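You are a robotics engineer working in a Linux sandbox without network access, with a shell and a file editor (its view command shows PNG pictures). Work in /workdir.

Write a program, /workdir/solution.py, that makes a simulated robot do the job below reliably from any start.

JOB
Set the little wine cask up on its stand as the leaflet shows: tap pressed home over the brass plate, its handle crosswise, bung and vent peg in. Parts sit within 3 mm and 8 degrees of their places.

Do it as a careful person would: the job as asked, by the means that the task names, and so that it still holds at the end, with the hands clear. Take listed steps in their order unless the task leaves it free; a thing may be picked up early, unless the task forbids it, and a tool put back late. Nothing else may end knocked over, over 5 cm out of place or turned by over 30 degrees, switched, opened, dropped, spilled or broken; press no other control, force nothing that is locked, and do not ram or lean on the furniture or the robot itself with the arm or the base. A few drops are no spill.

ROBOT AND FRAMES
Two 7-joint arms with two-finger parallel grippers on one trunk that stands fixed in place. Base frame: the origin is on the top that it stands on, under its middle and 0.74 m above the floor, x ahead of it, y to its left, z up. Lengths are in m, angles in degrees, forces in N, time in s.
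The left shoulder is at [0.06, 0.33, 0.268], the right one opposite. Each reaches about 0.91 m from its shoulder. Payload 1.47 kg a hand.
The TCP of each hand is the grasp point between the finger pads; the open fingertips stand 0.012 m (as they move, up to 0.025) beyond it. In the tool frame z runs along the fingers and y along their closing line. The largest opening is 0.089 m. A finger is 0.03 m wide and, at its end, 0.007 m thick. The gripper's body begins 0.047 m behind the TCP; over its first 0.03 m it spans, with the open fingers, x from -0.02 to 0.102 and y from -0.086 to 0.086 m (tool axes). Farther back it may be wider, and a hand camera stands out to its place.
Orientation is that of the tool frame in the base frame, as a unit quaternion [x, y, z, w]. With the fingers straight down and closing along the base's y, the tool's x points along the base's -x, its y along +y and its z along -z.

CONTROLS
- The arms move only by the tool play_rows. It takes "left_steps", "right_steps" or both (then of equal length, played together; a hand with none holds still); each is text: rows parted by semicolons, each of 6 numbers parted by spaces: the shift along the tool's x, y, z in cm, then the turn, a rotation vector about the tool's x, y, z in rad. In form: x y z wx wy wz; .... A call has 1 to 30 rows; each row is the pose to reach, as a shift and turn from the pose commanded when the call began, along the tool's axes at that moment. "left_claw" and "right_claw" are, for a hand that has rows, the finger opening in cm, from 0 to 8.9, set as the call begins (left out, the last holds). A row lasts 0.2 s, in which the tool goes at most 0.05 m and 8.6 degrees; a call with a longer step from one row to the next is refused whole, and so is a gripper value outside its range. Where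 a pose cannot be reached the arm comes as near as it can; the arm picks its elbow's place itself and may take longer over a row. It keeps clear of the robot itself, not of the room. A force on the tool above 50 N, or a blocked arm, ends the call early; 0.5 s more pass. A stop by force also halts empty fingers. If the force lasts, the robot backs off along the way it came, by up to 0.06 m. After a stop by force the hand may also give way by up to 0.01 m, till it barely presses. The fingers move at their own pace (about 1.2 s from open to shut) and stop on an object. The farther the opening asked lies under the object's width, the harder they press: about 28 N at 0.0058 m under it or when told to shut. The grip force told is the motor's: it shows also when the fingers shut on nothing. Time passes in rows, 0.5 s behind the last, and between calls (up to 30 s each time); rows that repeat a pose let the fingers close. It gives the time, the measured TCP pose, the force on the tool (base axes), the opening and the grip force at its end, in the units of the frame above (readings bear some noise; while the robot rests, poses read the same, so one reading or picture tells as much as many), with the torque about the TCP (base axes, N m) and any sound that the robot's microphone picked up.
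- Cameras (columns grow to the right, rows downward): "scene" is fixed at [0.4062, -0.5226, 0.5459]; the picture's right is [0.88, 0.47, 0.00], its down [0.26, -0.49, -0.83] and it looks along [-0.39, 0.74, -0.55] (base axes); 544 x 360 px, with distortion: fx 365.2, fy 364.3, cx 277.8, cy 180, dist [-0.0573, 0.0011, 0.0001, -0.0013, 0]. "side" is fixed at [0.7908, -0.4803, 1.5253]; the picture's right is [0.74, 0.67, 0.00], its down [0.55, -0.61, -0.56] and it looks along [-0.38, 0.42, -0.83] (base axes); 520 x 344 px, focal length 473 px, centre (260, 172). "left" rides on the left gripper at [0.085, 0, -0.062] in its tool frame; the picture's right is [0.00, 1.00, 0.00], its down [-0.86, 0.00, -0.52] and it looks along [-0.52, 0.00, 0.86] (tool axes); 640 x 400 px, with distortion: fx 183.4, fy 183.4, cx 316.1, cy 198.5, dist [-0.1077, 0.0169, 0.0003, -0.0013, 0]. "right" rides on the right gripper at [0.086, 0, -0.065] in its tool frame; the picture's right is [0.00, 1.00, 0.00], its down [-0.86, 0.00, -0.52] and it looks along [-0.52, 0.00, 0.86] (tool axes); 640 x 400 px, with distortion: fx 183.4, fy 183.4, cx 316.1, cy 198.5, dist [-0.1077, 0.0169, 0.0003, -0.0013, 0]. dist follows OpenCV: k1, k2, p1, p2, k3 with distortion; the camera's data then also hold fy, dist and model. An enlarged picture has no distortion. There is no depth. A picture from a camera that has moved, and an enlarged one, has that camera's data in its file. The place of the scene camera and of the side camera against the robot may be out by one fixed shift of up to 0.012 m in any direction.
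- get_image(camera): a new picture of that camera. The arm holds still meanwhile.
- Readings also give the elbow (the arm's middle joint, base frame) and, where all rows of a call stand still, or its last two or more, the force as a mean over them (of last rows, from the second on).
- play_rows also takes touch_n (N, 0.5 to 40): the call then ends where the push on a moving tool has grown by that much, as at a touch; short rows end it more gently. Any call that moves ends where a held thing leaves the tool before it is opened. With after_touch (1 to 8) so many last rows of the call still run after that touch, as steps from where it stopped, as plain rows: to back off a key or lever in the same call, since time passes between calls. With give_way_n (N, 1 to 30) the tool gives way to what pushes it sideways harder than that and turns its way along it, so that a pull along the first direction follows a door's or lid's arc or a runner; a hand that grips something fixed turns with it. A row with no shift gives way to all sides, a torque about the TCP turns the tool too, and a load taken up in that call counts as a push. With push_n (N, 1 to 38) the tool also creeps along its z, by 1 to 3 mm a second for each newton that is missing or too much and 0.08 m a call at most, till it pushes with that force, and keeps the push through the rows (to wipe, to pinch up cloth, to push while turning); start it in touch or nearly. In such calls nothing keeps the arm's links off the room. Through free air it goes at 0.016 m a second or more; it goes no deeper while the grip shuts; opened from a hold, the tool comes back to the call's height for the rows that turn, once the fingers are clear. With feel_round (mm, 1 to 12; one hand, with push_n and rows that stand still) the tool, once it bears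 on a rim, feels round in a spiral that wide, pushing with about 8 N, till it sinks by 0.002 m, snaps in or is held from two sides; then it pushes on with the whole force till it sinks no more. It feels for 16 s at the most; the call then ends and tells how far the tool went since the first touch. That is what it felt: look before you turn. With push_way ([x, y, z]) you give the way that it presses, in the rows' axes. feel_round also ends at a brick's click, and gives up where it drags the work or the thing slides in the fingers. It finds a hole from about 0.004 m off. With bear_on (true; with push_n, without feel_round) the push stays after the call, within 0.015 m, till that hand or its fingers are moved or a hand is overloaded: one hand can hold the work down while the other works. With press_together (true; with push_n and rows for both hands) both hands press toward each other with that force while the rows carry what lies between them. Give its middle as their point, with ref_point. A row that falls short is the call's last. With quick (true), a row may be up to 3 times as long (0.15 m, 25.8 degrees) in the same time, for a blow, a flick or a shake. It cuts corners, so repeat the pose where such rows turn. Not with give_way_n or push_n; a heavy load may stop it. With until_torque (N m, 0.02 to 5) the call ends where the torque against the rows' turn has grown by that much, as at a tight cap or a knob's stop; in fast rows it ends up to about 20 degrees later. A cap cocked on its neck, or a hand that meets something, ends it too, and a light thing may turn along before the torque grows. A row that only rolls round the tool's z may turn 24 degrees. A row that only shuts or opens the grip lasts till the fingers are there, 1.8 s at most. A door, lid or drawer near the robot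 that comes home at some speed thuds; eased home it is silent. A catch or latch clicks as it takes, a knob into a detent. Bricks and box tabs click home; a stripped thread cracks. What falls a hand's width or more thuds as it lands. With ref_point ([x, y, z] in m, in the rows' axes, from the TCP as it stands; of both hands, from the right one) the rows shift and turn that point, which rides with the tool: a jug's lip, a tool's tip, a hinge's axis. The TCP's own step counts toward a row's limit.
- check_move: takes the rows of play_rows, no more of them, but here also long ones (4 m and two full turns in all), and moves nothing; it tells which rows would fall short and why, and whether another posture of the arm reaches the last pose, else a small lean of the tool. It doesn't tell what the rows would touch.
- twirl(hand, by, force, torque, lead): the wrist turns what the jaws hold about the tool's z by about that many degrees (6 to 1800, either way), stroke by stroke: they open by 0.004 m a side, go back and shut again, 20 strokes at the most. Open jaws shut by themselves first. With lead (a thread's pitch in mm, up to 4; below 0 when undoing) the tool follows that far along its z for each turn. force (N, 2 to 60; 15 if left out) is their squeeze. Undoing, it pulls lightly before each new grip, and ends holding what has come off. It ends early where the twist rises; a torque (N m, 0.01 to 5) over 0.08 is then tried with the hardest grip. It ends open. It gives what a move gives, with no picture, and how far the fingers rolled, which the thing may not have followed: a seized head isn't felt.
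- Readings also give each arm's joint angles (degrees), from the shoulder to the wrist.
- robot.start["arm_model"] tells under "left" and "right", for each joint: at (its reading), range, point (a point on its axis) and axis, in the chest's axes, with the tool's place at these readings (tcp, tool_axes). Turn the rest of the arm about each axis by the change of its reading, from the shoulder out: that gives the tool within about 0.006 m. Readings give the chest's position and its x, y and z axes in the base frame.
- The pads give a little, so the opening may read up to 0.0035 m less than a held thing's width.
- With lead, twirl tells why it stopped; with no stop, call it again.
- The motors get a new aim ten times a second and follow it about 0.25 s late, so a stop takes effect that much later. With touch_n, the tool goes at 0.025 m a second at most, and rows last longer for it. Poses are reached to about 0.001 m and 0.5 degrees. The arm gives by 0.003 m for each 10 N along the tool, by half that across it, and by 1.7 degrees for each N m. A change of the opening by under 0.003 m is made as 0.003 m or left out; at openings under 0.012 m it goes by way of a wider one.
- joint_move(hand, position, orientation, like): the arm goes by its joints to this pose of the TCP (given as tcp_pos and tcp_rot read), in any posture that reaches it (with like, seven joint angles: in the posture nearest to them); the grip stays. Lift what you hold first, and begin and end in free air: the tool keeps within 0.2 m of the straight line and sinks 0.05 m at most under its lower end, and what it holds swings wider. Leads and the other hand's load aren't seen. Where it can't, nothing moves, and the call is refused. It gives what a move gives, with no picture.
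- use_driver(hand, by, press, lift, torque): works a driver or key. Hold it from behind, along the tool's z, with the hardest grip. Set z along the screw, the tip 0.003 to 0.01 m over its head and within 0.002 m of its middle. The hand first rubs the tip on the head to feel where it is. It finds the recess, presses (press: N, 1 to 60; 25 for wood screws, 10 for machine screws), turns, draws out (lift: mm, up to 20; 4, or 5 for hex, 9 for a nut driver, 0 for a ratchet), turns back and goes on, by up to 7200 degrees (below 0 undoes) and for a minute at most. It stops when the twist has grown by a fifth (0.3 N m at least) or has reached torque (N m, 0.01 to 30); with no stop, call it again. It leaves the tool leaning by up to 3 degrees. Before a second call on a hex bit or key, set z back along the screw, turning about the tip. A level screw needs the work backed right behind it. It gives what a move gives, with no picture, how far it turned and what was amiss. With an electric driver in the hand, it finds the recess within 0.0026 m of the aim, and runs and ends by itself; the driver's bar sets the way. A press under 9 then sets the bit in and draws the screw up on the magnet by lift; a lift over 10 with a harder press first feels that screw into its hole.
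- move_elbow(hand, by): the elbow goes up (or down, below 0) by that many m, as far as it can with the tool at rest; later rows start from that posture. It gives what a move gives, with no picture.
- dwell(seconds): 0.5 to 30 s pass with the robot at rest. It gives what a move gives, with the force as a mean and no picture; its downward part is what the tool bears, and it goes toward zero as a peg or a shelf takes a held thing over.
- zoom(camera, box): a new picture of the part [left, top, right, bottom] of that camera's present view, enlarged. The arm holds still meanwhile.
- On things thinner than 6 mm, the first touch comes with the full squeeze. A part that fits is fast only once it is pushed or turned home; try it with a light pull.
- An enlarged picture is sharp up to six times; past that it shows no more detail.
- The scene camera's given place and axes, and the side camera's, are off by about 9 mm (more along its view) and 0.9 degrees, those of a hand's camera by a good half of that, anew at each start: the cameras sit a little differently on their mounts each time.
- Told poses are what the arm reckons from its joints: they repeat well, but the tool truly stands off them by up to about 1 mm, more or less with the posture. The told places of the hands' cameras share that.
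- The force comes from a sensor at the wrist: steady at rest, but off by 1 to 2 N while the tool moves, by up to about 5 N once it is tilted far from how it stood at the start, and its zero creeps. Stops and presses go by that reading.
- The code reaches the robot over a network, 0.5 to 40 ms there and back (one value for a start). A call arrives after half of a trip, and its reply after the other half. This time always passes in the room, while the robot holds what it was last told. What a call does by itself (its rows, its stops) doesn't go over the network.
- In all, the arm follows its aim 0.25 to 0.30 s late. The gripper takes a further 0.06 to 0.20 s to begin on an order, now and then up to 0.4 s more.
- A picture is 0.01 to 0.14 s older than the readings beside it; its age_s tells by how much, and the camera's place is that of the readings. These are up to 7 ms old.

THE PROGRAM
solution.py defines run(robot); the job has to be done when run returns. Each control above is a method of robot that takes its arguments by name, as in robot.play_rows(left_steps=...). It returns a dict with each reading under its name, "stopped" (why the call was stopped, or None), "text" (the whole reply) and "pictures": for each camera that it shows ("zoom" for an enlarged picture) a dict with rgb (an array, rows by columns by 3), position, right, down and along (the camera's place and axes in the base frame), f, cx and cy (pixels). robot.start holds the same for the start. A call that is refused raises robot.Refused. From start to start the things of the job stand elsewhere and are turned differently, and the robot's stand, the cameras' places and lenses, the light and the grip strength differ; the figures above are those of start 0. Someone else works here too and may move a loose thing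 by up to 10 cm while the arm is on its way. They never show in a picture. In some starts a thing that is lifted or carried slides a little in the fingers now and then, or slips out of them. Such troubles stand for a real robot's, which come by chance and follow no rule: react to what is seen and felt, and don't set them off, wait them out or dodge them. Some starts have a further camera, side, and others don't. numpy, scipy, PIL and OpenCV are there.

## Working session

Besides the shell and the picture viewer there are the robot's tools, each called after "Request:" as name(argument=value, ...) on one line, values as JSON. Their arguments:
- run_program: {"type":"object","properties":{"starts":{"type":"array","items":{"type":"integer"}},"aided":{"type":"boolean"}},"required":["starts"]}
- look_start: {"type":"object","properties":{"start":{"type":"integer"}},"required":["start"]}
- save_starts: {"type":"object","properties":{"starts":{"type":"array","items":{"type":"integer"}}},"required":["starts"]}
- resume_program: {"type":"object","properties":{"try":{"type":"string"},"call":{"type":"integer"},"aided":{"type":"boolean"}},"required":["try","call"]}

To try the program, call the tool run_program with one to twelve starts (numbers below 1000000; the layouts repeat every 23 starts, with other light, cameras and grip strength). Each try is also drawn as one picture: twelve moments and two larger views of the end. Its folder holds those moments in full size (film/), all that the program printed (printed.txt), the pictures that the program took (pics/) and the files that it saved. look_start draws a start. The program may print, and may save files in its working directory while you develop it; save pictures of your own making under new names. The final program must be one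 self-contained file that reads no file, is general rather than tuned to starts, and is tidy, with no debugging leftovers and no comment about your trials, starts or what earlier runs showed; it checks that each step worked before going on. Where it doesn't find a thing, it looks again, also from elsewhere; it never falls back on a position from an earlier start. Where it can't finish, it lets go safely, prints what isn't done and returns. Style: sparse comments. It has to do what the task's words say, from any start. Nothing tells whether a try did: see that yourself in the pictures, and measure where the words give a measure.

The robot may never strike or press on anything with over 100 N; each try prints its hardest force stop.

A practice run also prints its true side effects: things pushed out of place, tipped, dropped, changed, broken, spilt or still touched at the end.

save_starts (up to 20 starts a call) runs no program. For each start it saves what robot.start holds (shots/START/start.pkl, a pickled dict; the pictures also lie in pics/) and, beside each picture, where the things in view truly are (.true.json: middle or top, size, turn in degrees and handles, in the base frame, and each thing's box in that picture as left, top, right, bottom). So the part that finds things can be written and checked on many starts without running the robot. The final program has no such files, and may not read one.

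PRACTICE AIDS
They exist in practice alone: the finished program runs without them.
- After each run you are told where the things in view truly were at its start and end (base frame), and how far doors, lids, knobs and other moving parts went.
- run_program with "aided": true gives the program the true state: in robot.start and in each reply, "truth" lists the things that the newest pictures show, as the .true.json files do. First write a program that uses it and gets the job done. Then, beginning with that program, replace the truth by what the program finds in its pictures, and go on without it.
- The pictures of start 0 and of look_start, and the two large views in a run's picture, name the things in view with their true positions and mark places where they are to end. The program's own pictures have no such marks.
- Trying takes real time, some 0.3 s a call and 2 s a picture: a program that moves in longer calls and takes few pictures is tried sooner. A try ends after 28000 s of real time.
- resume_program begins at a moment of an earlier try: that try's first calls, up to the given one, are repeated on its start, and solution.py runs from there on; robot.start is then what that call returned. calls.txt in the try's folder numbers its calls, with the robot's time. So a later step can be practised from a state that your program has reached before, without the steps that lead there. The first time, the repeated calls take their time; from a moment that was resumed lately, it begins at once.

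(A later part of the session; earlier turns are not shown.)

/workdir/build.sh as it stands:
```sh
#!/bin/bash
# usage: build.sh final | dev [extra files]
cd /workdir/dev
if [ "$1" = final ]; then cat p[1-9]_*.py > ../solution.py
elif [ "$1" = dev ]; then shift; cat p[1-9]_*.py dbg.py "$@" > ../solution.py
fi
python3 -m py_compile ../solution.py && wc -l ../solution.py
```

```bash
cd /workdir; cat dev/dbg.py dev/e20.py dev/lib.py dev/res.py; cat ev.py sub.py mont.py sl.sh
```

```text
# ---------------- development hooks (not part of the final program) ----------------
import pickle, base64, time as _time
np.set_printoptions(precision=2, suppress=True, linewidth=200)
_n = [0]; _last = [None]
def fmt(T): return '(%.1f %.1f %.1f | yaw %.2f tilt %.2f)' % (*(T[:3, 3] * 1000), bearing(T), tilt(T))
def tw(T):
    v = untwist(T); return '[%.2f %.2f %.2f | %.2f %.2f %.2f]' % (*(v[:3] * 1000), *np.degrees(v[3:]))
def log(*a):
    with open('log.txt', 'a') as f: print(*a, file=f)
_call = Arm.call
def _logged(self, control, **args):
    try:
        r = _call(self, control, **args)
    except Exception as e:
        if 'left the fingers' in str(e): _n[0] += 1
        log('   EXC #%d' % _n[0], self.side, control, fmt(self.pose), str(e)[:300], '|', str(self.readings.get('stopped'))[:100], self.heard); raise
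    _n[0] += 1
    if control in ('zoom', 'get_image'): return r
    o = {k: v for k, v in args.items() if not k.endswith('steps') and k not in ('hand', 'like', 'orientation', 'position')}
    log('   #%d t=%.1f' % (_n[0], r['time']), self.side[0], control[:5], o, fmt(self.pose), 'F', self.read('ft_force'), 'M', self.read('wrist_torque'),
        'op %.1f/%.0fN' % (self.opening * 1000, self.read('grip_force')), r.get('stopped') or '',
        self.read('joint angles').round(0) if control == 'joint_move' else '')
    if r.get('heard'): log('      HEARD', r['heard'])
    for k in ('short', 'felt', 'slid'):
        if k in r['text']:
            i = r['text'].index(k); log('      text:', r['text'][max(0, i - 100):i + 160].replace('\n', ' / ')); break
    return r
Arm.call = _logged
_view = View.__init__
def _keep(self, picture, *a, **k):
    _view(self, picture, *a, **k); self.picture = picture; self.n = _n[0]; _last[0] = self
View.__init__ = _keep
_fit = fit
_k = [0]; _tried = []
def fit(views, shape, T, sigma, others=()):
    found, m = _fit(views, shape, T, sigma, others)
    _k[0] += 1; _tried.append((found, m))
    with open('fits.pkl', 'ab') as f:
        pickle.dump((_k[0], [(v.n, v.mount.copy(), v.tool, v.opening) for v in views], shape.name, T, sigma, [(s.name, P) for s, P in others], found, m), f)
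    return found, m
def overlay(v, shape, T, others, m, tag=''):
    im = np.ascontiguousarray(np.asarray(v.picture['rgb'])[:, :, ::-1]).copy()
    uv, n = v.trace(shape, T, others)[:2]
    if len(uv):
        o, st = v.nearest_edges(uv, n, 2)
        for u, a, b in zip(uv, o, st):
            cv2.circle(im, tuple(int(round(c * 16)) for c in u), 16, (0, 255, 0) if abs(a) < 1.2 and b > .3 else (255, 0, 255), -1, cv2.LINE_AA, 4)
    cv2.putText(im, '#%d %s %.2f' % (v.n, shape.name, m), (5, 392), 0, .6, (0, 255, 255), 2)
    cv2.imwrite('v%03d%s.jpg' % (v.n, tag), im, [1, 88])
_measure = Job.measure
def measure(self, arm, part, sigma, shape=None, *a, **k):
    before = part.pose; _tried.clear(); k0 = _k[0] + 1
    q = _measure(self, arm, part, sigma, shape, *a, **k)
    T, m = (part.pose, q) if q else max(_tried, key=lambda f: f[1])
    log('  %s v%03d' % ('see' if q else 'MISS', _n[0]), ('held ' if arm.load is part else '') + (shape or part.shape).name, fmt(T), 'm %.2f' % m, 'moved', tw(inv(before) @ T), 'fit%d' % k0)
    overlay(_last[0], shape or part.shape, T, self.others(part), m)
    return q
Job.measure = measure
_spot = Job.spot
def spot(self, view, part, *a, **k):
    _tried.clear(); r = _spot(self, view, part, *a, **k)
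    log('  spot v%03d' % view.n, part.shape.name, *['%s %.2f' % (fmt(T), m) for T, m in _tried], '->', len(r))
    return r
Job.spot = spot

def _wrap(name):
    f = getattr(Job, name)
    def g(self, *a, **k):
        label = ' '.join(x.shape.name for x in a if isinstance(x, Part))
        log('>>', name, label, '#%d' % _n[0])
        try:
            return f(self, *a, **k)
        except Trouble as e:
            log('!!', name, e); raise
        finally:
            if name in _STEPS:
                log('== after', name, label, '#%d' % _n[0], *['%s %s' % (p.shape.name, tw(inv(self.place(p)) @ p.pose)) for p in self.places if p.carrier is self.places[p][0] and (not label or p in a)])
                _save(self)
    setattr(Job, name, g)
def _save(job):
    ix = lambda c: None if c is None else c.side if isinstance(c, Arm) else job.parts.index(c)
    pickle.dump((job.left.mount, job.right.mount, [(ix(p.carrier), p.local) for p in job.parts]), open('state%d.pkl' % _n[0], 'wb'))
_STEPS = ('survey', 'set_on_base', 'make_room', 'find_tray', 'set_tap', 'centre_cask', 'set_handle', 'set_plug')
for _name in _STEPS + ('take', 'lower', 'brace', 'insert_tap', 'drive_tap', 'feed', 'calibrate', 'search', 'recover', 'find_fallen', 'set_up'):
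    if hasattr(Job, _name): _wrap(_name)
_cm = camera_mount
def camera_mount(*a):
    r = _cm(*a); log('  mount', tw(r[0]), fmt(r[1]), 'misfit %.2f' % (r[2] * 1000)); return r


# experiment: reference views, drop parts, views again, close-ups
def run(robot):
    import json
    job = Job(robot); L, R = job.left, job.right
    job.survey(); job.find_tray()
    rng = np.random.default_rng(int(abs(job.base.pose[0, 3]) * 1e7) % 100000)
    LOOK = [(R, hanging((0.24, -0.12, 0.25), 0)), (R, hanging((0.24, 0.13, 0.25), 0)), (L, hanging((0.26, 0.42, 0.25), 0))]
    data = {'views': [], 'known': None}
    def keep(tag, v): data['views'].append((tag, v.picture, v.mount.copy(), v.tool, v.opening))
    def round_(tag):
        for k, (arm, T) in enumerate(LOOK):
            job.park(L if arm is R else R); arm.grip(0.03); job.go(arm, T); keep((tag, k), arm.look())
            log('truth', [(t.get('name'), t.get('centre'), t.get('yaw'), t.get('tilt')) for t in arm.readings.get('truth', [])])
            for t in arm.readings.get('truth', []): seen.append(t)
    seen = []
    round_('before')
    job.park(L)
    job.locate(R, job.cask, raised(job.cask.grasp, job.cask.hover))
    data['known'] = [(p.shape.name, p.pose) for p in job.parts if p.local is not None]
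    def drop(arm, part):
        job.park(L if arm is R else R)
        job.take(arm, part); job.lift(arm); arm.rise(rng.uniform(0.05, 0.08))
        arm.move(shift(*rng.normal(0, 0.004, 2)) @ arm.aim @ twist(np.r_[0, 0, 0, np.radians(rng.normal(0, 6, 3))]))
        arm.unload(); arm.grip(min(0.088, part.width + 0.025)); log('dropped', part.shape.name, arm.heard); part.local = None
        arm.rise(0.05)
    for arm, part in [(R, job.rail), (R, job.saddles[0]), (R, job.saddles[1]), (L, job.tap), (L, job.handle), (L, job.bung), (L, job.peg), (R, job.cask)]:
        try: drop(arm, part)
        except Trouble as e: log('skip', part.shape.name, e)
    seen.clear(); round_('after')
    things = {}
    for t in seen: things[t['name'], round(t['centre'][0], 2), round(t['centre'][1], 2)] = t
    data['things'] = list(things.values())
    for k, t in enumerate(things.values()):
        if 'base' in t['name'] or t['centre'][2] < -0.05: continue
        x, y, _ = t['centre']; arm = L if y > 0.27 else R
        job.park(L if arm is R else R)
        size = 0.1 if 'wine' in t['name'] else 0.075 if 'saddle' in t['name'] or 'rail' in t['name'] else 0.045
        box = np.array([(x + a, y + b, c) for a in (-size, size) for b in (-size, size) for c in (0, size / 2)])
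        high = 0.21 if 'wine' in t['name'] else 0.15
        for j, (yaw, out, back) in enumerate(((0, 0, 0.086), (-50, 0, 0), (50, 0, 0))):
            T = hanging((x, y, high), yaw + (20 if arm is L else 0)) @ shift(-back, 0, 0)
            if T[0, 3] < 0.12 and j == 0: T = hanging((0.12, y, high), 0)
            try:
                job.go(arm, T); keep(('close', k, j), arm.close_up(box, 0))
            except Trouble as e: log('no view', t['name'], e)
    pickle.dump(data, open('drops.pkl', 'wb'))
import sys,json,glob,os,time
sys.path.insert(0,'/workdir')
from mont import mont
for _f in ('p1_geo','p2_shapes','p3_vision','p4_arm'): exec(compile(open(f'/workdir/dev/{_f}.py').read(),_f,'exec'))
np.set_printoptions(precision=4,suppress=True,linewidth=150)
def load(f):
    d=json.load(open(f[:-4]+'.json')); d['rgb']=cv2.imread(f)[:,:,::-1].copy(); return d
CAM={'left':(0.085,-0.062),'right':(0.086,-0.065)}
def vw(f,mount,opening=None,hand='right'):
    v=View(load(f),mount); v.rgb=load(f)['rgb']
    if opening is not None:
        C=shift(CAM[hand][0],0,CAM[hand][1]); C[:3,:3]=np.array([[0,1,0],[-.857,0,-.515],[-.515,0,.857]]).T
        v.tool=v.told@inv(C); v.hand=[(make_gripper(opening),v.tool)]
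    return v
def draw(v,items,others=(),sc=1):
    im=cv2.resize(v.rgb,None,fx=sc,fy=sc,interpolation=cv2.INTER_CUBIC)
    for s,T in items:
        uv,n=v.trace(s,T,others)[:2]
        if not len(uv): continue
        o,st=v.nearest_edges(uv,n,2)
        for u,a,b in zip(uv,o,st):
            cv2.circle(im,tuple(int(round(((c+0.5)*sc-0.5)*16)) for c in u),16,(0,255,0) if abs(a)<1.2 and b>.3 else (255,0,255),-1,cv2.LINE_AA,4)
    return im
def fmt(T): return '(%.1f %.1f %.1f | yaw %.2f tilt %.2f)'%(*(T[:3,3]*1000),bearing(T),tilt(T))
def fitdims(make,g0,views,T,sigma,others=(),gs=1.0,reaches=(8,6,4,3,2,2,2)):
    g=np.array(g0,float); g0=g.copy(); T0=T
    for reach in reaches:
        s=make(g); rows=[]
        alts=[make(g+np.eye(len(g))[k]*1e-3) for k in range(len(g))]
        for v in views:
            eye=apply(inv(T),v.pose[:3,3]); P,D=s.edges(eye)
            uv,n,part=v.trace(s,T,others)
            if not len(uv): continue
            alluv=v.project(apply(T,P)); idx=[np.argmin(norm(alluv-u,axis=1)) for u in uv]
            Jg=[]
            for a in alts:
                Q=a.edges(eye)[0]
                Jg.append(((v.project(apply(T,Q[idx]))-uv)*n).sum(1)/1e-3*gs if len(Q)==len(P) else np.zeros(len(uv)))
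            rows.append(np.column_stack([*v.nearest_edges(uv,n,reach),np.einsum('ni,nij->nj',n,part)*sigma,np.array(Jg).T]))
        rows=np.vstack(rows); o,st,J=rows[:,0],rows[:,1],rows[:,2:]; x=np.zeros(J.shape[1])
        so=np.r_[np.divide(untwist(inv(T0)@T),sigma,out=np.zeros(6),where=sigma>0),(g-g0)/gs]
        for wd in (1,.6,.4,.4):
            w=st**2/(1+((o-J@x)/(wd*reach))**2)**2
            x=np.linalg.solve(J.T@(J*w[:,None])+np.eye(len(x)),J.T@(w*o)-so)
        T=T@twist(x[:6]*sigma); g=g+x[6:]*gs
    return g,T
import pickle
def fits(run):
    """all logged fits of a run: k -> dict"""
    calls=[l.split() for l in open(f'{run}/calls.txt')]
    ns=[int(c[0]) for c in calls if c[-1] in('zoom','get_image')]
    files=sorted(f for f in glob.glob(f'{run}/pics/*.png') if not os.path.basename(f).startswith('000'))
    assert len(ns)==len(files),(len(ns),len(files))
    fn=dict(zip(ns,files)); out={}
    with open(f'{run}/fits.pkl','rb') as f:
        while True:
            try: k,vs,name,T,sigma,others,found,m=pickle.load(f)
            except EOFError: break
            out[k]=dict(k=k,vs=vs,name=name,T=T,sigma=sigma,others=others,found=found,m=m,files=[fn.get(v[0]) for v in vs])
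    return out
SHAPES={s.name:s for s in globals().values() if isinstance(s,Shape)}
def views_of(d):
    out=[]
    for (n,mount,tool,opening),f in zip(d['vs'],d['files']):
        p=load(f); v=View(p,mount,tool,opening); v.rgb=p['rgb']; out.append(v)
    return out
def others_of(d): return [(SHAPES[n],P) for n,P in d['others']]
def tw(T):
    v = untwist(T); return '[%.2f %.2f %.2f | %.2f %.2f %.2f]' % (*(v[:3] * 1000), *np.degrees(v[3:]))


def resume(robot, start, statefile):
    st = pickle.load(open(f'/workdir/shots/{start}/start.pkl', 'rb'))
    now = dict(robot.start)
    class R: pass
    r = R(); r.start = st
    job = Job(r)
    for a in (job.left, job.right):
        a.robot = robot; a.readings.update({k: v for k, v in now.items() if k != 'pictures'}); a.aim = a.pose; a.calibrated = True
    mL, mR, poses = pickle.load(open(statefile, 'rb'))
    job.left.mount[:], job.right.mount[:] = mL, mR
    for p, (c, T) in zip(job.parts, poses):
        p.local = T; p.carrier = None if c is None else getattr(job, c) if isinstance(c, str) else job.parts[c]
        if isinstance(c, str): p.carrier.load = p
    return job
"""summary of disturbances / troubles per try"""
import sys,re,glob,os
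for run in sorted(sum([glob.glob(f'runs/{a}_start*') for a in sys.argv[1:]],[]),key=lambda r:(r[5:8],int(r.split('start')[1].split('_')[0]))):
    if not os.path.exists(run+'/log.txt'): continue
    L=open(run+'/log.txt').read().split('\n'); out=[]; n=0; last=''
    for l in L:
        m=re.match(r'\s+#(\d+) t=',l)
        if m: n=m[1]
        m=re.match(r'\s+see v\d+ held .* m (\S+) moved \[(.*) \| (.*)\]',l)
        if m:
            t=[float(x) for x in m[2].split()]; r=[float(x) for x in m[3].split()]
            if max(map(abs,t))>3 or max(map(abs,r))>4 or float(m[1])<0.55: out.append('   '+re.sub(r'\(.*\) ','',l.strip()))
        if l.startswith('== after centre_cask'): last=re.search(r'cask (\[[^|]*)',l[20:])[1]
        if 'MISS' in l: out.append('   '+re.sub(r'moved.*','',l.strip()))
        if 'EXC' in l or re.match(r'!! (set_|sur|cen|make|find_t|recov)',l) or 'passed its limit' in l or 'feel_round' in l: out.append('   #%s '%n+(l.strip()[:110] if 'feel_round' not in l else 'feel_round'))
    print(run[5:],'calls',n,'cask',last); print('\n'.join(out[:10])) if out else None
def sub(f, a, b):
    f='/workdir/dev/'+{'1':'p1_geo.py','2':'p2_shapes.py','3':'p3_vision.py','4':'p4_arm.py','5':'p5_job.py'}.get(str(f),str(f))
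    s=open(f).read(); assert s.count(a)==1, (f,s.count(a),a); open(f,'w').write(s.replace(a,b))
def between(f, a, b, new):
    f='/workdir/dev/'+{'1':'p1_geo.py','2':'p2_shapes.py','3':'p3_vision.py','4':'p4_arm.py','5':'p5_job.py'}.get(str(f),str(f))
    s=open(f).read(); i=s.index(a); j=s.index(b,i) if b else len(s); open(f,'w').write(s[:i]+new+s[j:])
import sys,numpy as np
from PIL import Image
def mont(ims,cols,scale=1.0,out='m.png'):
    ims=[Image.open(i).convert('RGB') if isinstance(i,str) else (Image.fromarray(i) if isinstance(i,np.ndarray) else i) for i in ims]
    ims=[i.resize((int(i.width*scale),int(i.height*scale)),Image.LANCZOS) for i in ims]
    w=max(i.width for i in ims);h=max(i.height for i in ims)
    M=Image.new('RGB',(w*cols,h*((len(ims)+cols-1)//cols)))
    for k,i in enumerate(ims): M.paste(i,(k%cols*w,k//cols*h))
    M.save(out)
if __name__=='__main__':
    mont(sys.argv[4:],int(sys.argv[2]),float(sys.argv[3]),sys.argv[1])
#!/bin/bash
# short log
sed -E "s/(right|left)_claw/claw/; s/'push_way': \[[^]]*\]//; s/stopped in row ([0-9]+) \([a-z]+ hand\): the force on the tool changed.*/TOUCH \1/; s/([0-9]\.[0-9]{2})[0-9]{6,}/\1/g; s/play_ \{\}/play/; s/ +/ /g" "$@" | cut -c1-230
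```

```bash
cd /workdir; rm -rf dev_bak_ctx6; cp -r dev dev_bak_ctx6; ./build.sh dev
```

```text
1435 ../solution.py
```

Request:
run_program(starts=[31])

```text
start 31: the program ran to its end; ended at 501 s after 400 calls; force stops 1, the hardest at 74 N; side effects: tcask peg on the floor; picture: runs/025_start31/film.png
truly, at the start (base frame, m): cask stand base middle [0.184, 0.103, 0.01], turned 110.0 degrees; cask saddle middle [0.16, -0.12, 0.034], turned 90.0 degrees; cask saddle middle [0.09, -0.12, 0.034], turned 90.0 degrees; notched rail middle [0.224, -0.117, 0.01], turned 63.0 degrees; little wine cask middle [0.01, 0.15, 0.07], turned 180.0 degrees; tap handle middle [0.175, 0.42, 0.02], turned -180.0 degrees; wooden bung middle [0.175, 0.475, 0.018], turned 90.0 degrees; vent peg middle [0.175, 0.525, 0.019], turned 90.0 degrees; brass tap middle [0.175, 0.345, 0.022], turned -180.0 degrees
truly, at the end (base frame, m): cask stand base middle [0.213, 0.104, 0.01], turned 112.0 degrees; cask saddle middle [0.209, 0.117, 0.039], turned -158.0 degrees; cask saddle middle [0.238, 0.043, 0.039], turned -158.0 degrees; notched rail middle [0.223, 0.08, 0.037], turned 111.0 degrees; little wine cask middle [0.234, 0.061, 0.116], turned -161.0 degrees; tap handle middle [0.198, 0.148, 0.091], turned -164.0 degrees; wooden bung middle [0.242, 0.068, 0.154], turned 110.0 degrees; brass tap middle [0.199, 0.125, 0.07], turned -161.0 degrees
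rail in the saddles: the fingers did not get round the rail
rail in the saddles: the rail left the fingers
room at the tap's end: the stand did not slide far enough
vent peg in: the vent peg left the fingers
vent peg in: the vent peg was not found
vent peg in: the bung was not seen
vent peg in: the bung was not seen
vent peg in: the bung was not seen
vent peg in: the bung was not seen
Not done: vent peg in; last look at the cask
```

```bash
cd /workdir; python3 ev.py 025; grep -n "^>>\|^!!\|^==\|EXC\|HEARD\|limit" runs/025_start31/log.txt | cut -c1-200
```

```text
025_start31 calls 400 cask [-1.30 -0.28 -0.11 
   see v066 held saddle m 0.92 moved [-0.76 -0.29 -3.15 | 0.10 -0.20 0.27] fit29
   MISS v082 rail (172.6 -127.0 -0.7 | yaw 90.64 tilt 0.07) m 0.62 
   #88 !! set_on_base the fingers did not get round the rail
   MISS v091 rail (220.1 -115.3 -0.1 | yaw 63.26 tilt 0.07) m 0.36 
   #100 EXC #101 right play_rows (229.0 -170.9 52.2 | yaw 63.79 tilt 171.98) the rail left the fingers | stopped in ro
   #100 !! set_on_base the rail left the fingers
   #134 !! make_room the stand did not slide far enough
   #341 EXC #342 left joint_move (248.6 134.1 239.8 | yaw 108.79 tilt 178.13) the vent peg left the fingers | stopped 
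   #341 !! set_plug the vent peg left the fingers
   #348 #348 t=441.4 l play_ {} (253.0 131.1 138.2 | yaw 108.49 tilt 178.40) F [1.7 1.  4.9] M [-0.07  0.03  0.  ] op 
1:>> survey  #0
5:>> calibrate  #3
12:>> calibrate  #12
25:>> search rack #27
32:== after survey  #33
33:>> set_on_base saddle #33
34:>> take saddle #33
47:>> lower saddle #45
58:== after set_on_base saddle #55 saddle [-0.49 -0.62 -0.74 | -0.21 0.19 0.09]
59:>> set_on_base saddle #55
60:>> take saddle #55
73:>> lower saddle #67
84:== after set_on_base saddle #77 saddle [-0.36 -0.97 -0.82 | -0.12 0.23 -0.04]
85:>> set_on_base rail #77
86:>> take rail #77
88:>> search rail #78
99:!! take the fingers did not get round the rail
100:!! set_on_base the fingers did not get round the rail
101:== after set_on_base rail #88
102:>> set_on_base rail #88
103:>> take rail #88
107:>> search rail #91
117:   EXC #101 right play_rows (229.0 -170.9 52.2 | yaw 63.79 tilt 171.98) the rail left the fingers | stopped in row 9 (right hand): the held thing left the tool; the commanded pose is now the measu
118:!! set_on_base the rail left the fingers
119:== after set_on_base rail #101
120:>> set_on_base rail #101
121:>> take rail #101
134:>> lower rail #113
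146:== after set_on_base rail #124 rail [-1.13 0.45 -1.17 | -0.44 0.38 0.08]
147:>> make_room  #124
148:>> take rail #124
160:!! make_room the stand did not slide far enough
161:== after make_room  #135 saddle [-0.49 -0.62 -0.74 | -0.21 0.19 0.09] saddle [-0.36 -0.97 -0.82 | -0.12 0.23 -0.04] rail [0.01 -0.21 0.52 | 0.10 0.22 -0.13]
162:>> make_room  #135
163:>> take rail #135
178:== after make_room  #149 saddle [-0.26 -0.07 -1.21 | 0.20 0.42 0.23] saddle [0.07 -0.58 -0.96 | 0.03 0.36 0.15] rail [-0.01 -0.01 -0.86 | -0.88 0.25 0.39]
179:>> set_on_base cask #149
180:>> take cask #149
182:>> search cask #150
198:>> lower cask #165
210:== after set_on_base cask #176 cask [-0.82 -0.15 -0.21 | 0.12 -0.23 -0.10]
211:>> find_tray  #176
212:>> search tray #176
219:== after find_tray  #182 saddle [-0.26 -0.07 -1.21 | 0.20 0.42 0.23] saddle [0.07 -0.58 -0.96 | 0.03 0.36 0.15] rail [-0.01 -0.01 -0.86 | -0.88 0.25 0.39] cask [-0.82 -0.15 -0.21 | 0.12 -0.23 -0.1
220:>> set_tap  #182
221:>> brace  #182
230:>> insert_tap  #190
236:>> take tap #195
256:>> drive_tap  #214
266:      HEARD snap
277:== after set_tap  #233 saddle [-0.26 -0.07 -1.21 | 0.20 0.42 0.23] saddle [0.07 -0.58 -0.96 | 0.03 0.36 0.15] rail [-0.01 -0.01 -0.86 | -0.88 0.25 0.39] cask [-0.59 -0.19 0.33 | 0.29 -0.23 -0.05] 
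278:>> centre_cask  #233
287:== after centre_cask  #241 saddle [-0.26 -0.07 -1.21 | 0.20 0.42 0.23] saddle [0.07 -0.58 -0.96 | 0.03 0.36 0.15] rail [-0.01 -0.01 -0.86 | -0.88 0.25 0.39] cask [-1.30 -0.28 -0.11 | 0.13 -0.13 0.
288:>> set_handle  #241
294:>> take handle #246
310:>> feed handle #261
327:== after set_handle  #277 saddle [-0.26 -0.07 -1.21 | 0.20 0.42 0.23] saddle [0.07 -0.58 -0.96 | 0.03 0.36 0.15] rail [-0.01 -0.01 -0.86 | -0.88 0.25 0.39] cask [-0.93 0.24 0.31 | 0.13 0.18 -0.35]
328:>> set_plug bung #277
332:>> take bung #280
347:>> feed bung #294
381:== after set_plug bung #327 bung [-0.35 -0.50 0.73 | 0.07 0.10 0.00]
382:>> set_plug vent peg #327
386:>> take vent peg #330
398:   EXC #342 left joint_move (248.6 134.1 239.8 | yaw 108.79 tilt 178.13) the vent peg left the fingers | stopped (left hand): the held thing left the tool; the commanded pose is now the measured o
399:!! set_plug the vent peg left the fingers
400:== after set_plug vent peg #342
401:>> set_plug vent peg #342
405:>> take vent peg #345
407:      HEARD thud, thud, thud, thud
409:   #348 t=441.4 l play_ {} (253.0 131.1 138.2 | yaw 108.49 tilt 178.40) F [1.7 1.  4.9] M [-0.07  0.03  0.  ] op 27.2/0N stopped in row 6 (left hand): the force on the tool passed its limit at 74 
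410:>> search vent peg #348
447:!! search the vent peg was not found
448:!! take the vent peg was not found
449:!! set_plug the vent peg was not found
450:== after set_plug vent peg #384
451:>> set_plug vent peg #384
456:!! set_plug the bung was not seen
457:== after set_plug vent peg #388
458:>> set_plug vent peg #388
462:!! set_plug the bung was not seen
463:== after set_plug vent peg #391
464:>> set_plug vent peg #391
468:!! set_plug the bung was not seen
469:== after set_plug vent peg #394
470:>> set_plug vent peg #394
474:!! set_plug the bung was not seen
475:== after set_plug vent peg #397
```

View /workdir/runs/025_start31/film.png

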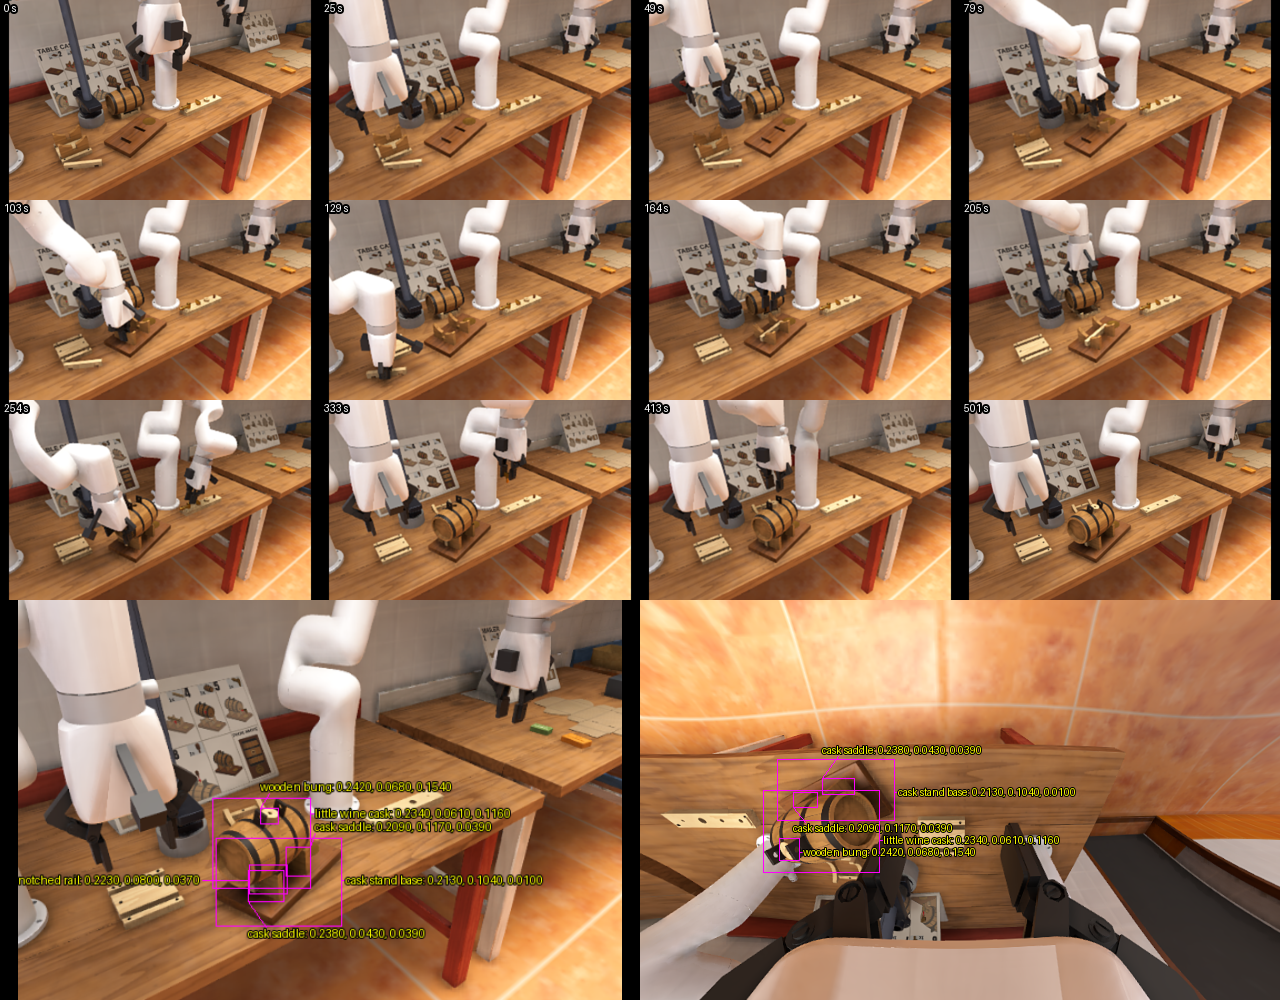

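```bash
cd /workdir; sed -n 85,178p runs/025_start31/log.txt | ./sl.sh
```

```text
>> set_on_base rail #77
>> take rail #77
 #78 t=108.3 r play_ {'claw': 2.6} (205.3 40.5 119.6 | yaw 20.40 tilt 168.24) F [-0.2 0.6 0.2] M [-0.08 -0.02 -0.01] op 26.5/0N 
>> search rail #78
 #79 t=109.7 r joint {} (250.1 -80.0 230.2 | yaw -0.11 tilt 180.00) F [0.1 0.5 0.5] M [-0.08 0.03 0. ] op 26.5/0N [ 34. -32. 16. 145. 9. 67. 44.]
 spot v080 rail (163.3 -128.6 -0.0 | yaw 90.19 tilt 0.02) 0.81 (224.5 -118.2 -0.0 | yaw 63.66 tilt 0.02) 0.74 (329.8 85.1 -0.0 | yaw 90.58 tilt 0.01) 0.63 (330.6 40.1 -0.0 | yaw 91.11 tilt 0.01) 0.61 -> 4
 #81 t=112.4 r joint {} (163.3 -128.9 129.1 | yaw 90.23 tilt 171.97) F [0. 0.2 0.1] M [-0.03 0. 0.01] op 26.5/0N [ 50. -39. 17. 165. 8. 60. -32.]
 MISS v082 rail (172.6 -127.0 -0.7 | yaw 90.64 tilt 0.07) m 0.62 moved [1.50 -9.32 -0.69 | 0.05 0.03 0.45] fit41
 #83 t=113.6 r joint {} (225.3 -117.9 129.1 | yaw 63.53 tilt 171.72) F [-0.3 0.6 0. ] M [-0.08 -0.03 0.02] op 26.5/0N [ 34. -27. 19. 157. 8. 57. -18.]
 see v084 rail (224.4 -117.4 -0.1 | yaw 63.82 tilt 0.04) m 0.82 moved [0.64 0.45 -0.04 | -0.02 0.04 0.16] fit43
 #85 t=114.4 r play (224.2 -117.4 129.1 | yaw 63.69 tilt 171.81) F [-0.3 0.4 0.2] M [-0.05 -0.04 0.02] op 26.5/0N 
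 see v086 rail (224.6 -117.6 -0.1 | yaw 63.82 tilt 0.07) m 0.81 moved [-0.07 -0.27 -0.04 | -0.01 0.03 -0.00] fit44
 #87 t=115.7 r play (224.7 -117.1 79.3 | yaw 63.69 tilt 171.72) F [0.2 0.6 0.4] M [-0.06 0.02 0.01] op 26.5/0N 
 #88 t=118.5 r play_ {'touch_n': 5} (224.8 -117.3 37.0 | yaw 63.68 tilt 171.75) F [-0.4 0.3 0.8] M [-0.04 -0.07 0.02] op 26.5/0N TOUCH 11
!! take the fingers did not get round the rail
!! set_on_base the fingers did not get round the rail
== after set_on_base rail #88
>> set_on_base rail #88
>> take rail #88
 #89 t=119.2 r play (224.3 -117.6 54.6 | yaw 63.69 tilt 171.81) F [-1. 0. -0.2] M [-0.01 -0.12 0.03] op 26.5/0N 
 #90 t=120.3 r joint {} (224.2 -116.9 128.7 | yaw 63.68 tilt 171.91) F [-0.4 0.3 0. ] M [-0.04 -0.05 0.01] op 26.5/0N [ 34. -27. 19. 157. 8. 56. -18.]
 MISS v091 rail (220.1 -115.3 -0.1 | yaw 63.26 tilt 0.07) m 0.36 moved [0.07 4.98 -0.00 | -0.01 -0.00 -0.56] fit45
>> search rail #91
 #92 t=122.5 r joint {} (224.8 -117.7 230.2 | yaw -0.23 tilt 179.89) F [-0.2 0.5 0.2] M [-0.07 -0.03 0.01] op 26.5/0N [ 37. -43. 13. 152. 9. 71. 44.]
 spot v093 rail (228.7 -172.1 -0.0 | yaw 63.49 tilt 0.02) 0.80 (93.6 -122.5 -0.0 | yaw 89.09 tilt 0.01) 0.57 (206.6 -216.7 -0.0 | yaw 63.87 tilt 0.02) 0.54 (250.5 -128.0 -0.0 | yaw 63.71 tilt 0.01) 0.49 -> 4
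 #94 t=124.8 r joint {} (229.3 -172.0 128.8 | yaw 63.37 tilt 171.98) F [-0.5 0.2 0.1] M [-0.03 -0.07 0.02] op 26.5/0N [ 31. -36. 15. 164. 7. 59. -25.]
 see v095 rail (228.9 -170.8 -0.2 | yaw 63.85 tilt 0.03) m 0.96 moved [1.22 0.38 -0.12 | -0.01 0.03 0.36] fit51
 #96 t=125.7 r play (229.0 -170.4 128.7 | yaw 63.95 tilt 171.97) F [-0.4 0.1 0.3] M [ 0. -0.06 0.02] op 26.5/0N 
 see v097 rail (229.0 -170.8 -0.2 | yaw 63.83 tilt 0.08) m 0.98 moved [0.02 -0.03 -0.01 | -0.01 0.05 -0.02] fit52
 #98 t=126.9 r play (228.6 -171.3 78.5 | yaw 63.78 tilt 171.92) F [-0.3 0.1 0.2] M [-0.02 -0.04 0.01] op 26.5/0N 
 #99 t=129.4 r play_ {'touch_n': 5} (228.6 -170.5 28.7 | yaw 63.79 tilt 171.98) F [-0.6 0.2 0.2] M [-0.01 -0.1 0.02] op 26.5/0N 
 #100 t=131.0 r play_ {'claw': 0} (228.6 -170.4 28.7 | yaw 63.79 tilt 171.98) F [-0.4 0. 0. ] M [ 0. -0.05 0.01] op 12.0/28N 
 EXC #101 right play_rows (229.0 -170.9 52.2 | yaw 63.79 tilt 171.98) the rail left the fingers | stopped in row 9 (right hand): the held thing left the tool; the commanded pose is now the measured 
!! set_on_base the rail left the fingers
== after set_on_base rail #101
>> set_on_base rail #101
>> take rail #101
 #102 t=134.4 r play_ {'claw': 2.6} (228.8 -171.0 52.1 | yaw 63.79 tilt 171.98) F [-0.3 0.3 0. ] M [-0.05 -0.05 0.02] op 26.0/0N 
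 #103 t=135.5 r joint {} (229.0 -170.6 128.9 | yaw 63.78 tilt 172.07) F [-0.6 0.1 -0.1] M [-0.01 -0.09 0.02] op 26.0/0N [ 31. -36. 15. 164. 7. 59. -25.]
 see v104 rail (229.4 -171.6 -0.1 | yaw 64.05 tilt 0.03) m 0.85 moved [-0.23 -0.68 -0.06 | -0.00 0.03 0.28] fit53
 #105 t=136.8 r play (230.1 -171.6 78.9 | yaw 63.78 tilt 171.92) F [-0.4 0.1 0.2] M [-0.01 -0.07 0.02] op 26.0/0N 
 #106 t=139.5 r play_ {'touch_n': 5} (229.0 -171.7 29.3 | yaw 63.79 tilt 171.98) F [-0.2 0. 0.3] M [ 0.01 -0.03 0.01] op 26.0/0N 
 #107 t=141.1 r play_ {'claw': 0} (229.0 -171.7 29.3 | yaw 63.79 tilt 171.98) F [-0.5 -0.2 0.2] M [ 0.03 -0.08 0.02] op 12.0/28N 
 #108 t=143.4 r play_ {'touch_n': 15} (229.5 -171.2 54.3 | yaw 63.79 tilt 171.98) F [-0.6 0.1 -0.2] M [-0.02 -0.08 0.01] op 12.0/28N 
 #109 t=144.7 r play (229.2 -171.2 121.5 | yaw 63.79 tilt 171.98) F [-0.4 0.1 -0.2] M [-0.02 -0.04 0.02] op 12.0/28N 
 #110 t=146.5 r joint {} (191.5 78.8 121.8 | yaw 110.74 tilt 171.92) F [-0.3 0.1 0.2] M [ 0. -0.04 0.01] op 12.0/28N [ 43. 6. 32. 128. -10. 54. -29.]
 #111 t=147.2 r play (192.0 78.4 121.7 | yaw 110.58 tilt 171.92) F [-0.2 0.4 0.2] M [-0.05 -0.02 0.01] op 12.0/28N 
 see v112 held rail (192.4 78.6 91.3 | yaw 111.07 tilt 0.83) m 0.90 moved [-0.22 -0.44 -1.00 | 0.18 0.73 0.49] fit54
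 see v113 base (184.4 102.8 -0.0 | yaw 110.50 tilt 0.16) m 0.91 moved [0.71 -1.24 0.19 | 0.03 -0.07 -0.04] fit58
>> lower rail #113
 #114 t=149.4 r play_ {'touch_n': 5} (192.9 79.3 90.2 | yaw 109.99 tilt 172.46) F [-0.4 0.2 -0.1] M [-0.03 -0.07 0.01] op 12.0/28N 
 #115 t=155.1 r play_ {'touch_n': 3} (193.4 79.1 56.6 | yaw 109.99 tilt 172.46) F [-0.4 0.1 0.4] M [-0.06 -0.09 0.02] op 12.0/28N TOUCH 25
 see v116 held rail (193.7 79.5 26.6 | yaw 110.71 tilt 0.29) m 0.96 moved [-0.02 0.15 0.37 | -0.13 -0.06 0.20] fit59
 #117 t=156.3 r play (193.4 79.4 56.3 | yaw 109.99 tilt 172.14) F [-0.9 -1. 4.1] M [-0.24 -0.07 -0.03] op 12.0/28N 
 #118 t=157.5 r play (193.3 79.4 56.2 | yaw 109.99 tilt 172.20) F [-0.5 -1.5 8.2] M [-0.27 -0.07 0. ] op 12.0/28N 
 #119 t=158.6 r play (193.3 79.4 56.3 | yaw 109.99 tilt 172.20) F [0.2 0. 4. ] M [-0.21 -0.04 0.01] op 12.0/28N 
 #120 t=159.8 r play (193.2 78.3 56.4 | yaw 110.00 tilt 172.39) F [-0.3 1.1 2.8] M [-0.1 -0.07 0.02] op 12.0/28N 
 #121 t=161.1 r play_ {'claw': 2.6} (193.4 78.1 55.7 | yaw 110.00 tilt 172.39) F [-0.5 0. 0.3] M [ 0. -0.06 0.02] op 26.5/0N 
 #122 t=162.8 r play (193.1 77.6 155.8 | yaw 110.00 tilt 172.55) F [-0.2 -0.1 -0.1] M [ 0.01 -0.03 0.01] op 26.5/0N 
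 see v123 base (184.6 103.1 0.4 | yaw 110.50 tilt 0.15) m 0.88 moved [0.18 -0.24 0.40 | 0.02 -0.01 -0.00] fit60
 see v124 rail (193.3 78.5 26.3 | yaw 110.58 tilt 0.71) m 0.96 moved [-0.28 0.49 -0.54 | -0.40 0.25 -0.12] fit61
== after set_on_base rail #124 rail [-1.13 0.45 -1.17 | -0.44 0.38 0.08]
>> make_room #124
>> take rail #124
 #125 t=163.8 r play (191.6 78.9 155.7 | yaw 110.53 tilt 171.68) F [-0.7 0.4 0.7] M [-0.04 -0.08 0.03] op 26.5/0N 
 see v126 rail (193.1 78.4 26.1 | yaw 110.65 tilt 0.83) m 0.95 moved [-0.02 0.14 -0.15 | -0.09 0.09 0.07] fit62
 #127 t=165.2 r play (191.9 78.2 104.9 | yaw 110.53 tilt 171.37) F [-0.4 0.1 0.3] M [ 0. -0.06 0.02] op 26.5/0N 
 #128 t=167.7 r play_ {'touch_n': 5} (192.1 78.1 55.2 | yaw 110.53 tilt 171.37) F [-0.1 -0.1 0.2] M [ 0.01 -0.01 0.01] op 26.5/0N 
 #129 t=169.2 r play_ {'claw': 0} (192.3 78.2 55.1 | yaw 110.53 tilt 171.37) F [0.6 0.1 0.2] M [ 0.02 -0.03 -0.01] op 12.0/27N 
 #130 t=171.8 r play_ {'touch_n': 15} (218.3 78.5 55.4 | yaw 110.80 tilt 171.50) F [-3.9 0.2 1. ] M [-0.01 0.01 0.11] op 12.0/28N 
 see v131 base (208.0 102.9 -0.3 | yaw 111.56 tilt 0.51) m 0.88 moved [1.70 1.35 0.56 | 0.04 -0.16 0.70] fit63
 #132 t=173.0 r play (217.0 79.8 56.4 | yaw 111.39 tilt 171.44) F [-0.3 -0.1 -0.2] M [-0.03 -0.07 0.02] op 12.0/28N 
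 #133 t=174.3 r play_ {'claw': 2.6} (216.2 80.3 56.3 | yaw 111.40 tilt 171.89) F [-0.4 0.1 0. ] M [-0.02 -0.04 0.02] op 26.5/0N 
 #134 t=175.9 r play (215.9 78.9 155.7 | yaw 111.39 tilt 172.01) F [-0.1 0. -0.2] M [ 0. -0.02 0.01] op 26.5/0N 
 see v135 base (207.8 103.3 0.0 | yaw 111.48 tilt 0.46) m 0.89 moved [0.43 0.07 0.30 | 0.03 -0.03 -0.08] fit64
!! make_room the stand did not slide far enough
== after make_room #135 saddle [-0.49 -0.62 -0.74 | -0.21 0.19 0.09] saddle [-0.36 -0.97 -0.82 | -0.12 0.23 -0.04] rail [0.01 -0.21 0.52 | 0.10 0.22 -0.13]
>> make_room #135
>> take rail #135
 #136 t=176.7 r play (215.8 80.6 156.8 | yaw 111.39 tilt 171.95) F [-0.2 -0.1 -0.3] M [ 0.02 -0.04 0.01] op 26.5/0N 
 see v137 rail (217.0 80.1 26.5 | yaw 111.49 tilt 0.61) m 0.96 moved [-0.09 -0.02 -1.16 | -0.06 -0.00 0.14] fit65
 #138 t=177.9 r play (215.8 80.0 104.9 | yaw 111.38 tilt 171.41) F [-0.4 0. 0.2] M [ 0.01 -0.05 0.02] op 26.5/0N 
 #139 t=180.7 r play_ {'touch_n': 5} (216.6 80.1 55.4 | yaw 111.38 tilt 171.41) F [-0.5 0.1 0.4] M [ 0. -0.06 0.03] op 26.5/0N 
 #140 t=182.2 r play_ {'claw': 0} (215.7 80.5 55.2 | yaw 111.38 tilt 171.41) F [-0.4 -0.1 0.2] M [ 0.02 -0.04 0.01] op 12.0/28N 
 #141 t=183.6 r play_ {'touch_n': 15} (224.0 80.2 55.4 | yaw 111.65 tilt 171.54) F [-3.9 -0.4 1.2] M [0. 0.04 0.09] op 12.0/28N 
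 see v142 base (213.6 103.2 -0.2 | yaw 112.35 tilt 0.34) m 0.83 moved [1.25 1.39 0.28 | 0.03 -0.11 0.67] fit66
 #143 t=184.8 r play (222.5 81.3 55.2 | yaw 112.23 tilt 171.48) F [-0.1 -0.1 -0.1] M [-0.04 -0.08 0.02] op 12.0/28N 
 #144 t=186.2 r play_ {'claw': 2.6} (222.3 80.9 55.6 | yaw 112.24 tilt 171.73) F [-0.3 -0.1 0. ] M [ 0.01 -0.03 0.02] op 26.5/0N 
 #145 t=187.9 r play (221.7 81.2 156.1 | yaw 112.23 tilt 171.63) F [-0.3 -0.1 0.3] M [ 0.01 -0.04 0.01] op 26.5/0N 
 see v146 base (213.4 103.5 0.1 | yaw 112.24 tilt 0.31) m 0.89 moved [0.32 0.05 0.26 | 0.02 -0.03 -0.11] fit67
 see v147 saddle (207.5 117.2 3.8 | yaw 22.47 tilt 0.29) m 0.80 moved [0.23 0.55 -0.47 | 0.41 0.23 0.14] fit68
 see v148 saddle (238.3 42.8 4.4 | yaw 22.39 tilt 0.33) m 0.81 moved [0.44 0.39 -0.14 | 0.14 0.13 0.19] fit69
 see v149 rail (222.7 80.4 26.3 | yaw 112.63 tilt 1.14) m 0.98 moved [-0.35 0.03 -0.44 | -0.98 0.08 0.50] fit70
== after make_room #149 saddle [-0.26 -0.07 -1.21 | 0.20 0.42 0.23] saddle [0.07 -0.58 -0.96 | 0.03 0.36 0.15] rail [-0.01 -0.01 -0.86 | -0.88 0.25 0.39]
```

```bash
cd /workdir; sed -n 382,414p runs/025_start31/log.txt | ./sl.sh
```

```text
>> set_plug vent peg #327
 #328 t=414.1 l joint {} (225.6 70.3 248.7 | yaw 111.86 tilt 179.84) F [-0.1 -0.1 -0.3] M [ 0.02 -0.01 0. ] op 30.0/0N [135. -9. -70. 117. 170. -67. 1.]
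 see v329 cask (222.3 78.9 104.0 | yaw 111.95 tilt 0.51) m 0.85 moved [-0.50 -0.14 -0.10 | -0.03 -0.02 -0.02] fit146
 see v330 bung (222.2 79.5 156.6 | yaw 111.95 tilt 0.71) m 0.85 moved [0.54 0.27 -0.17 | -0.02 0.10 -0.00] fit147
>> take vent peg #330
 #331 t=415.4 l play_ {'claw': 2.5} (225.8 70.4 248.7 | yaw 111.86 tilt 179.74) F [ 0.1 -0.1 -0.5] M [0.01 0.01 0. ] op 24.8/0N 
 #332 t=417.5 l joint {} (264.2 283.0 236.2 | yaw 100.97 tilt 177.27) F [ 0.2 -0.2 -0.1] M [0.03 0.02 0. ] op 24.8/0N [ 72. -30. -42. 136. 162. -69. -38.]
 #333 t=419.8 l joint {} (174.4 525.2 223.7 | yaw 90.16 tilt 180.00) F [ 0.2 -0.2 -0.2] M [ 0.03 0.03 -0.01] op 24.8/0N [ 13. -34. -49. 138. 153. -69. -110.]
 #334 t=421.6 l play (174.4 524.8 115.3 | yaw 90.16 tilt 180.00) F [-0.1 -0.1 0.2] M [ 0.02 -0.02 0. ] op 24.8/0N 
 see v335 vent peg (174.3 525.6 18.4 | yaw 89.98 tilt 0.11) m 0.87 moved [0.51 0.19 -0.03 | -0.01 0.02 0.00] fit148
 #336 t=422.7 l play (173.9 526.0 81.1 | yaw 90.16 tilt 180.00) F [ 0. -0.3 -0.1] M [0.05 0. 0. ] op 24.8/0N 
 #337 t=424.7 l play_ {'touch_n': 5} (174.3 525.3 45.5 | yaw 90.16 tilt 180.00) F [-0.2 -0.3 -0.1] M [ 0.05 -0.02 0. ] op 24.8/0N 
 #338 t=426.0 l play_ {'claw': 0} (174.4 525.3 45.5 | yaw 90.16 tilt 180.00) F [ 0.2 -0.3 -0.1] M [ 0.06 -0.03 0. ] op 12.7/28N 
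 #339 t=428.4 l play_ {'touch_n': 15} (174.7 525.6 70.7 | yaw 90.16 tilt 180.00) F [ 0.2 -0.6 -0.3] M [0.09 0.03 0. ] op 12.7/28N 
 #340 t=430.7 l play (173.9 525.4 241.8 | yaw 90.16 tilt 180.00) F [ 0.1 -0.1 -0.4] M [0.02 0.01 0. ] op 12.7/28N 
 #341 t=433.1 l joint {} (265.2 289.2 241.5 | yaw 100.81 tilt 178.19) F [ 0.1 0. -0.6] M [0. 0.02 0. ] op 12.7/28N [ 70. -31. -40. 136. 161. -70. -38.]
 EXC #342 left joint_move (248.6 134.1 239.8 | yaw 108.79 tilt 178.13) the vent peg left the fingers | stopped (left hand): the held thing left the tool; the commanded pose is now the measured one snap
!! set_plug the vent peg left the fingers
== after set_plug vent peg #342
>> set_plug vent peg #342
 #343 t=436.0 l joint {} (225.9 70.1 248.0 | yaw 111.86 tilt 179.68) F [ 0.3 0.2 -0.1] M [-0.02 0.04 0. ] op 4.7/26N [135. -9. -71. 117. 171. -67. 0.]
 see v344 cask (222.1 78.9 104.0 | yaw 111.92 tilt 0.62) m 0.85 moved [0.10 0.17 0.02 | 0.09 0.12 -0.03] fit149
 see v345 bung (222.2 79.5 156.5 | yaw 111.92 tilt 0.87) m 0.90 moved [-0.23 -0.03 -0.05 | 0.02 0.04 0.00] fit150
>> take vent peg #345
 #346 t=437.6 l play_ {'claw': 2.5} (225.8 70.1 247.9 | yaw 111.92 tilt 179.68) F [ 0.1 0. -0.1] M [0. 0.01 0. ] op 24.8/0N 
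 HEARD thud, thud, thud, thud
 #347 t=439.2 l joint {} (247.7 135.0 224.0 | yaw 108.80 tilt 179.84) F [-0.4 0. -0.2] M [ 0.01 -0.07 0. ] op 24.8/0N [102. -14. -47. 127. 169. -63. -11.]
 #348 t=441.4 l play (253.0 131.1 138.2 | yaw 108.49 tilt 178.40) F [1.7 1. 4.9] M [-0.07 0.03 0. ] op 27.2/0N stopped in row 6 (left hand): the force on the tool passed its limit at 74 N (the readings are from after the stop); th
>> search vent peg #348
 #349 t=442.9 l play (252.4 131.3 225.8 | yaw 108.49 tilt 178.40) F [-0.3 0. -0.3] M [ 0.01 -0.05 0. ] op 30.0/0N 
 #350 t=444.8 l joint {} (247.7 134.6 229.8 | yaw 60.26 tilt 179.84) F [-0.2 -0.4 -0.2] M [ 0.06 -0.03 0. ] op 30.0/0N [102. -14. -47. 127. 169. -64. -59.]
 spot v351 vent peg (170.3 145.3 18.0 | yaw 0.00 tilt 0.00) 0.00 (158.2 136.6 18.0 | yaw 5.95 tilt 0.00) 0.47 (136.2 143.6 18.0 | yaw 5.95 tilt 0.00) 0.46 (152.8 153.2 18.0 | yaw 0.00 tilt 0.00) 0.00 -> 2
 #352 t=447.6 l joint {} (158.2 136.8 224.2 | yaw 90.08 tilt 179.89) F [ 0.2 0.1 -0.1] M [-0.01 0.03 0. ] op 30.0/0N [109. -25. -34. 138. 165. -64. -5.]
```

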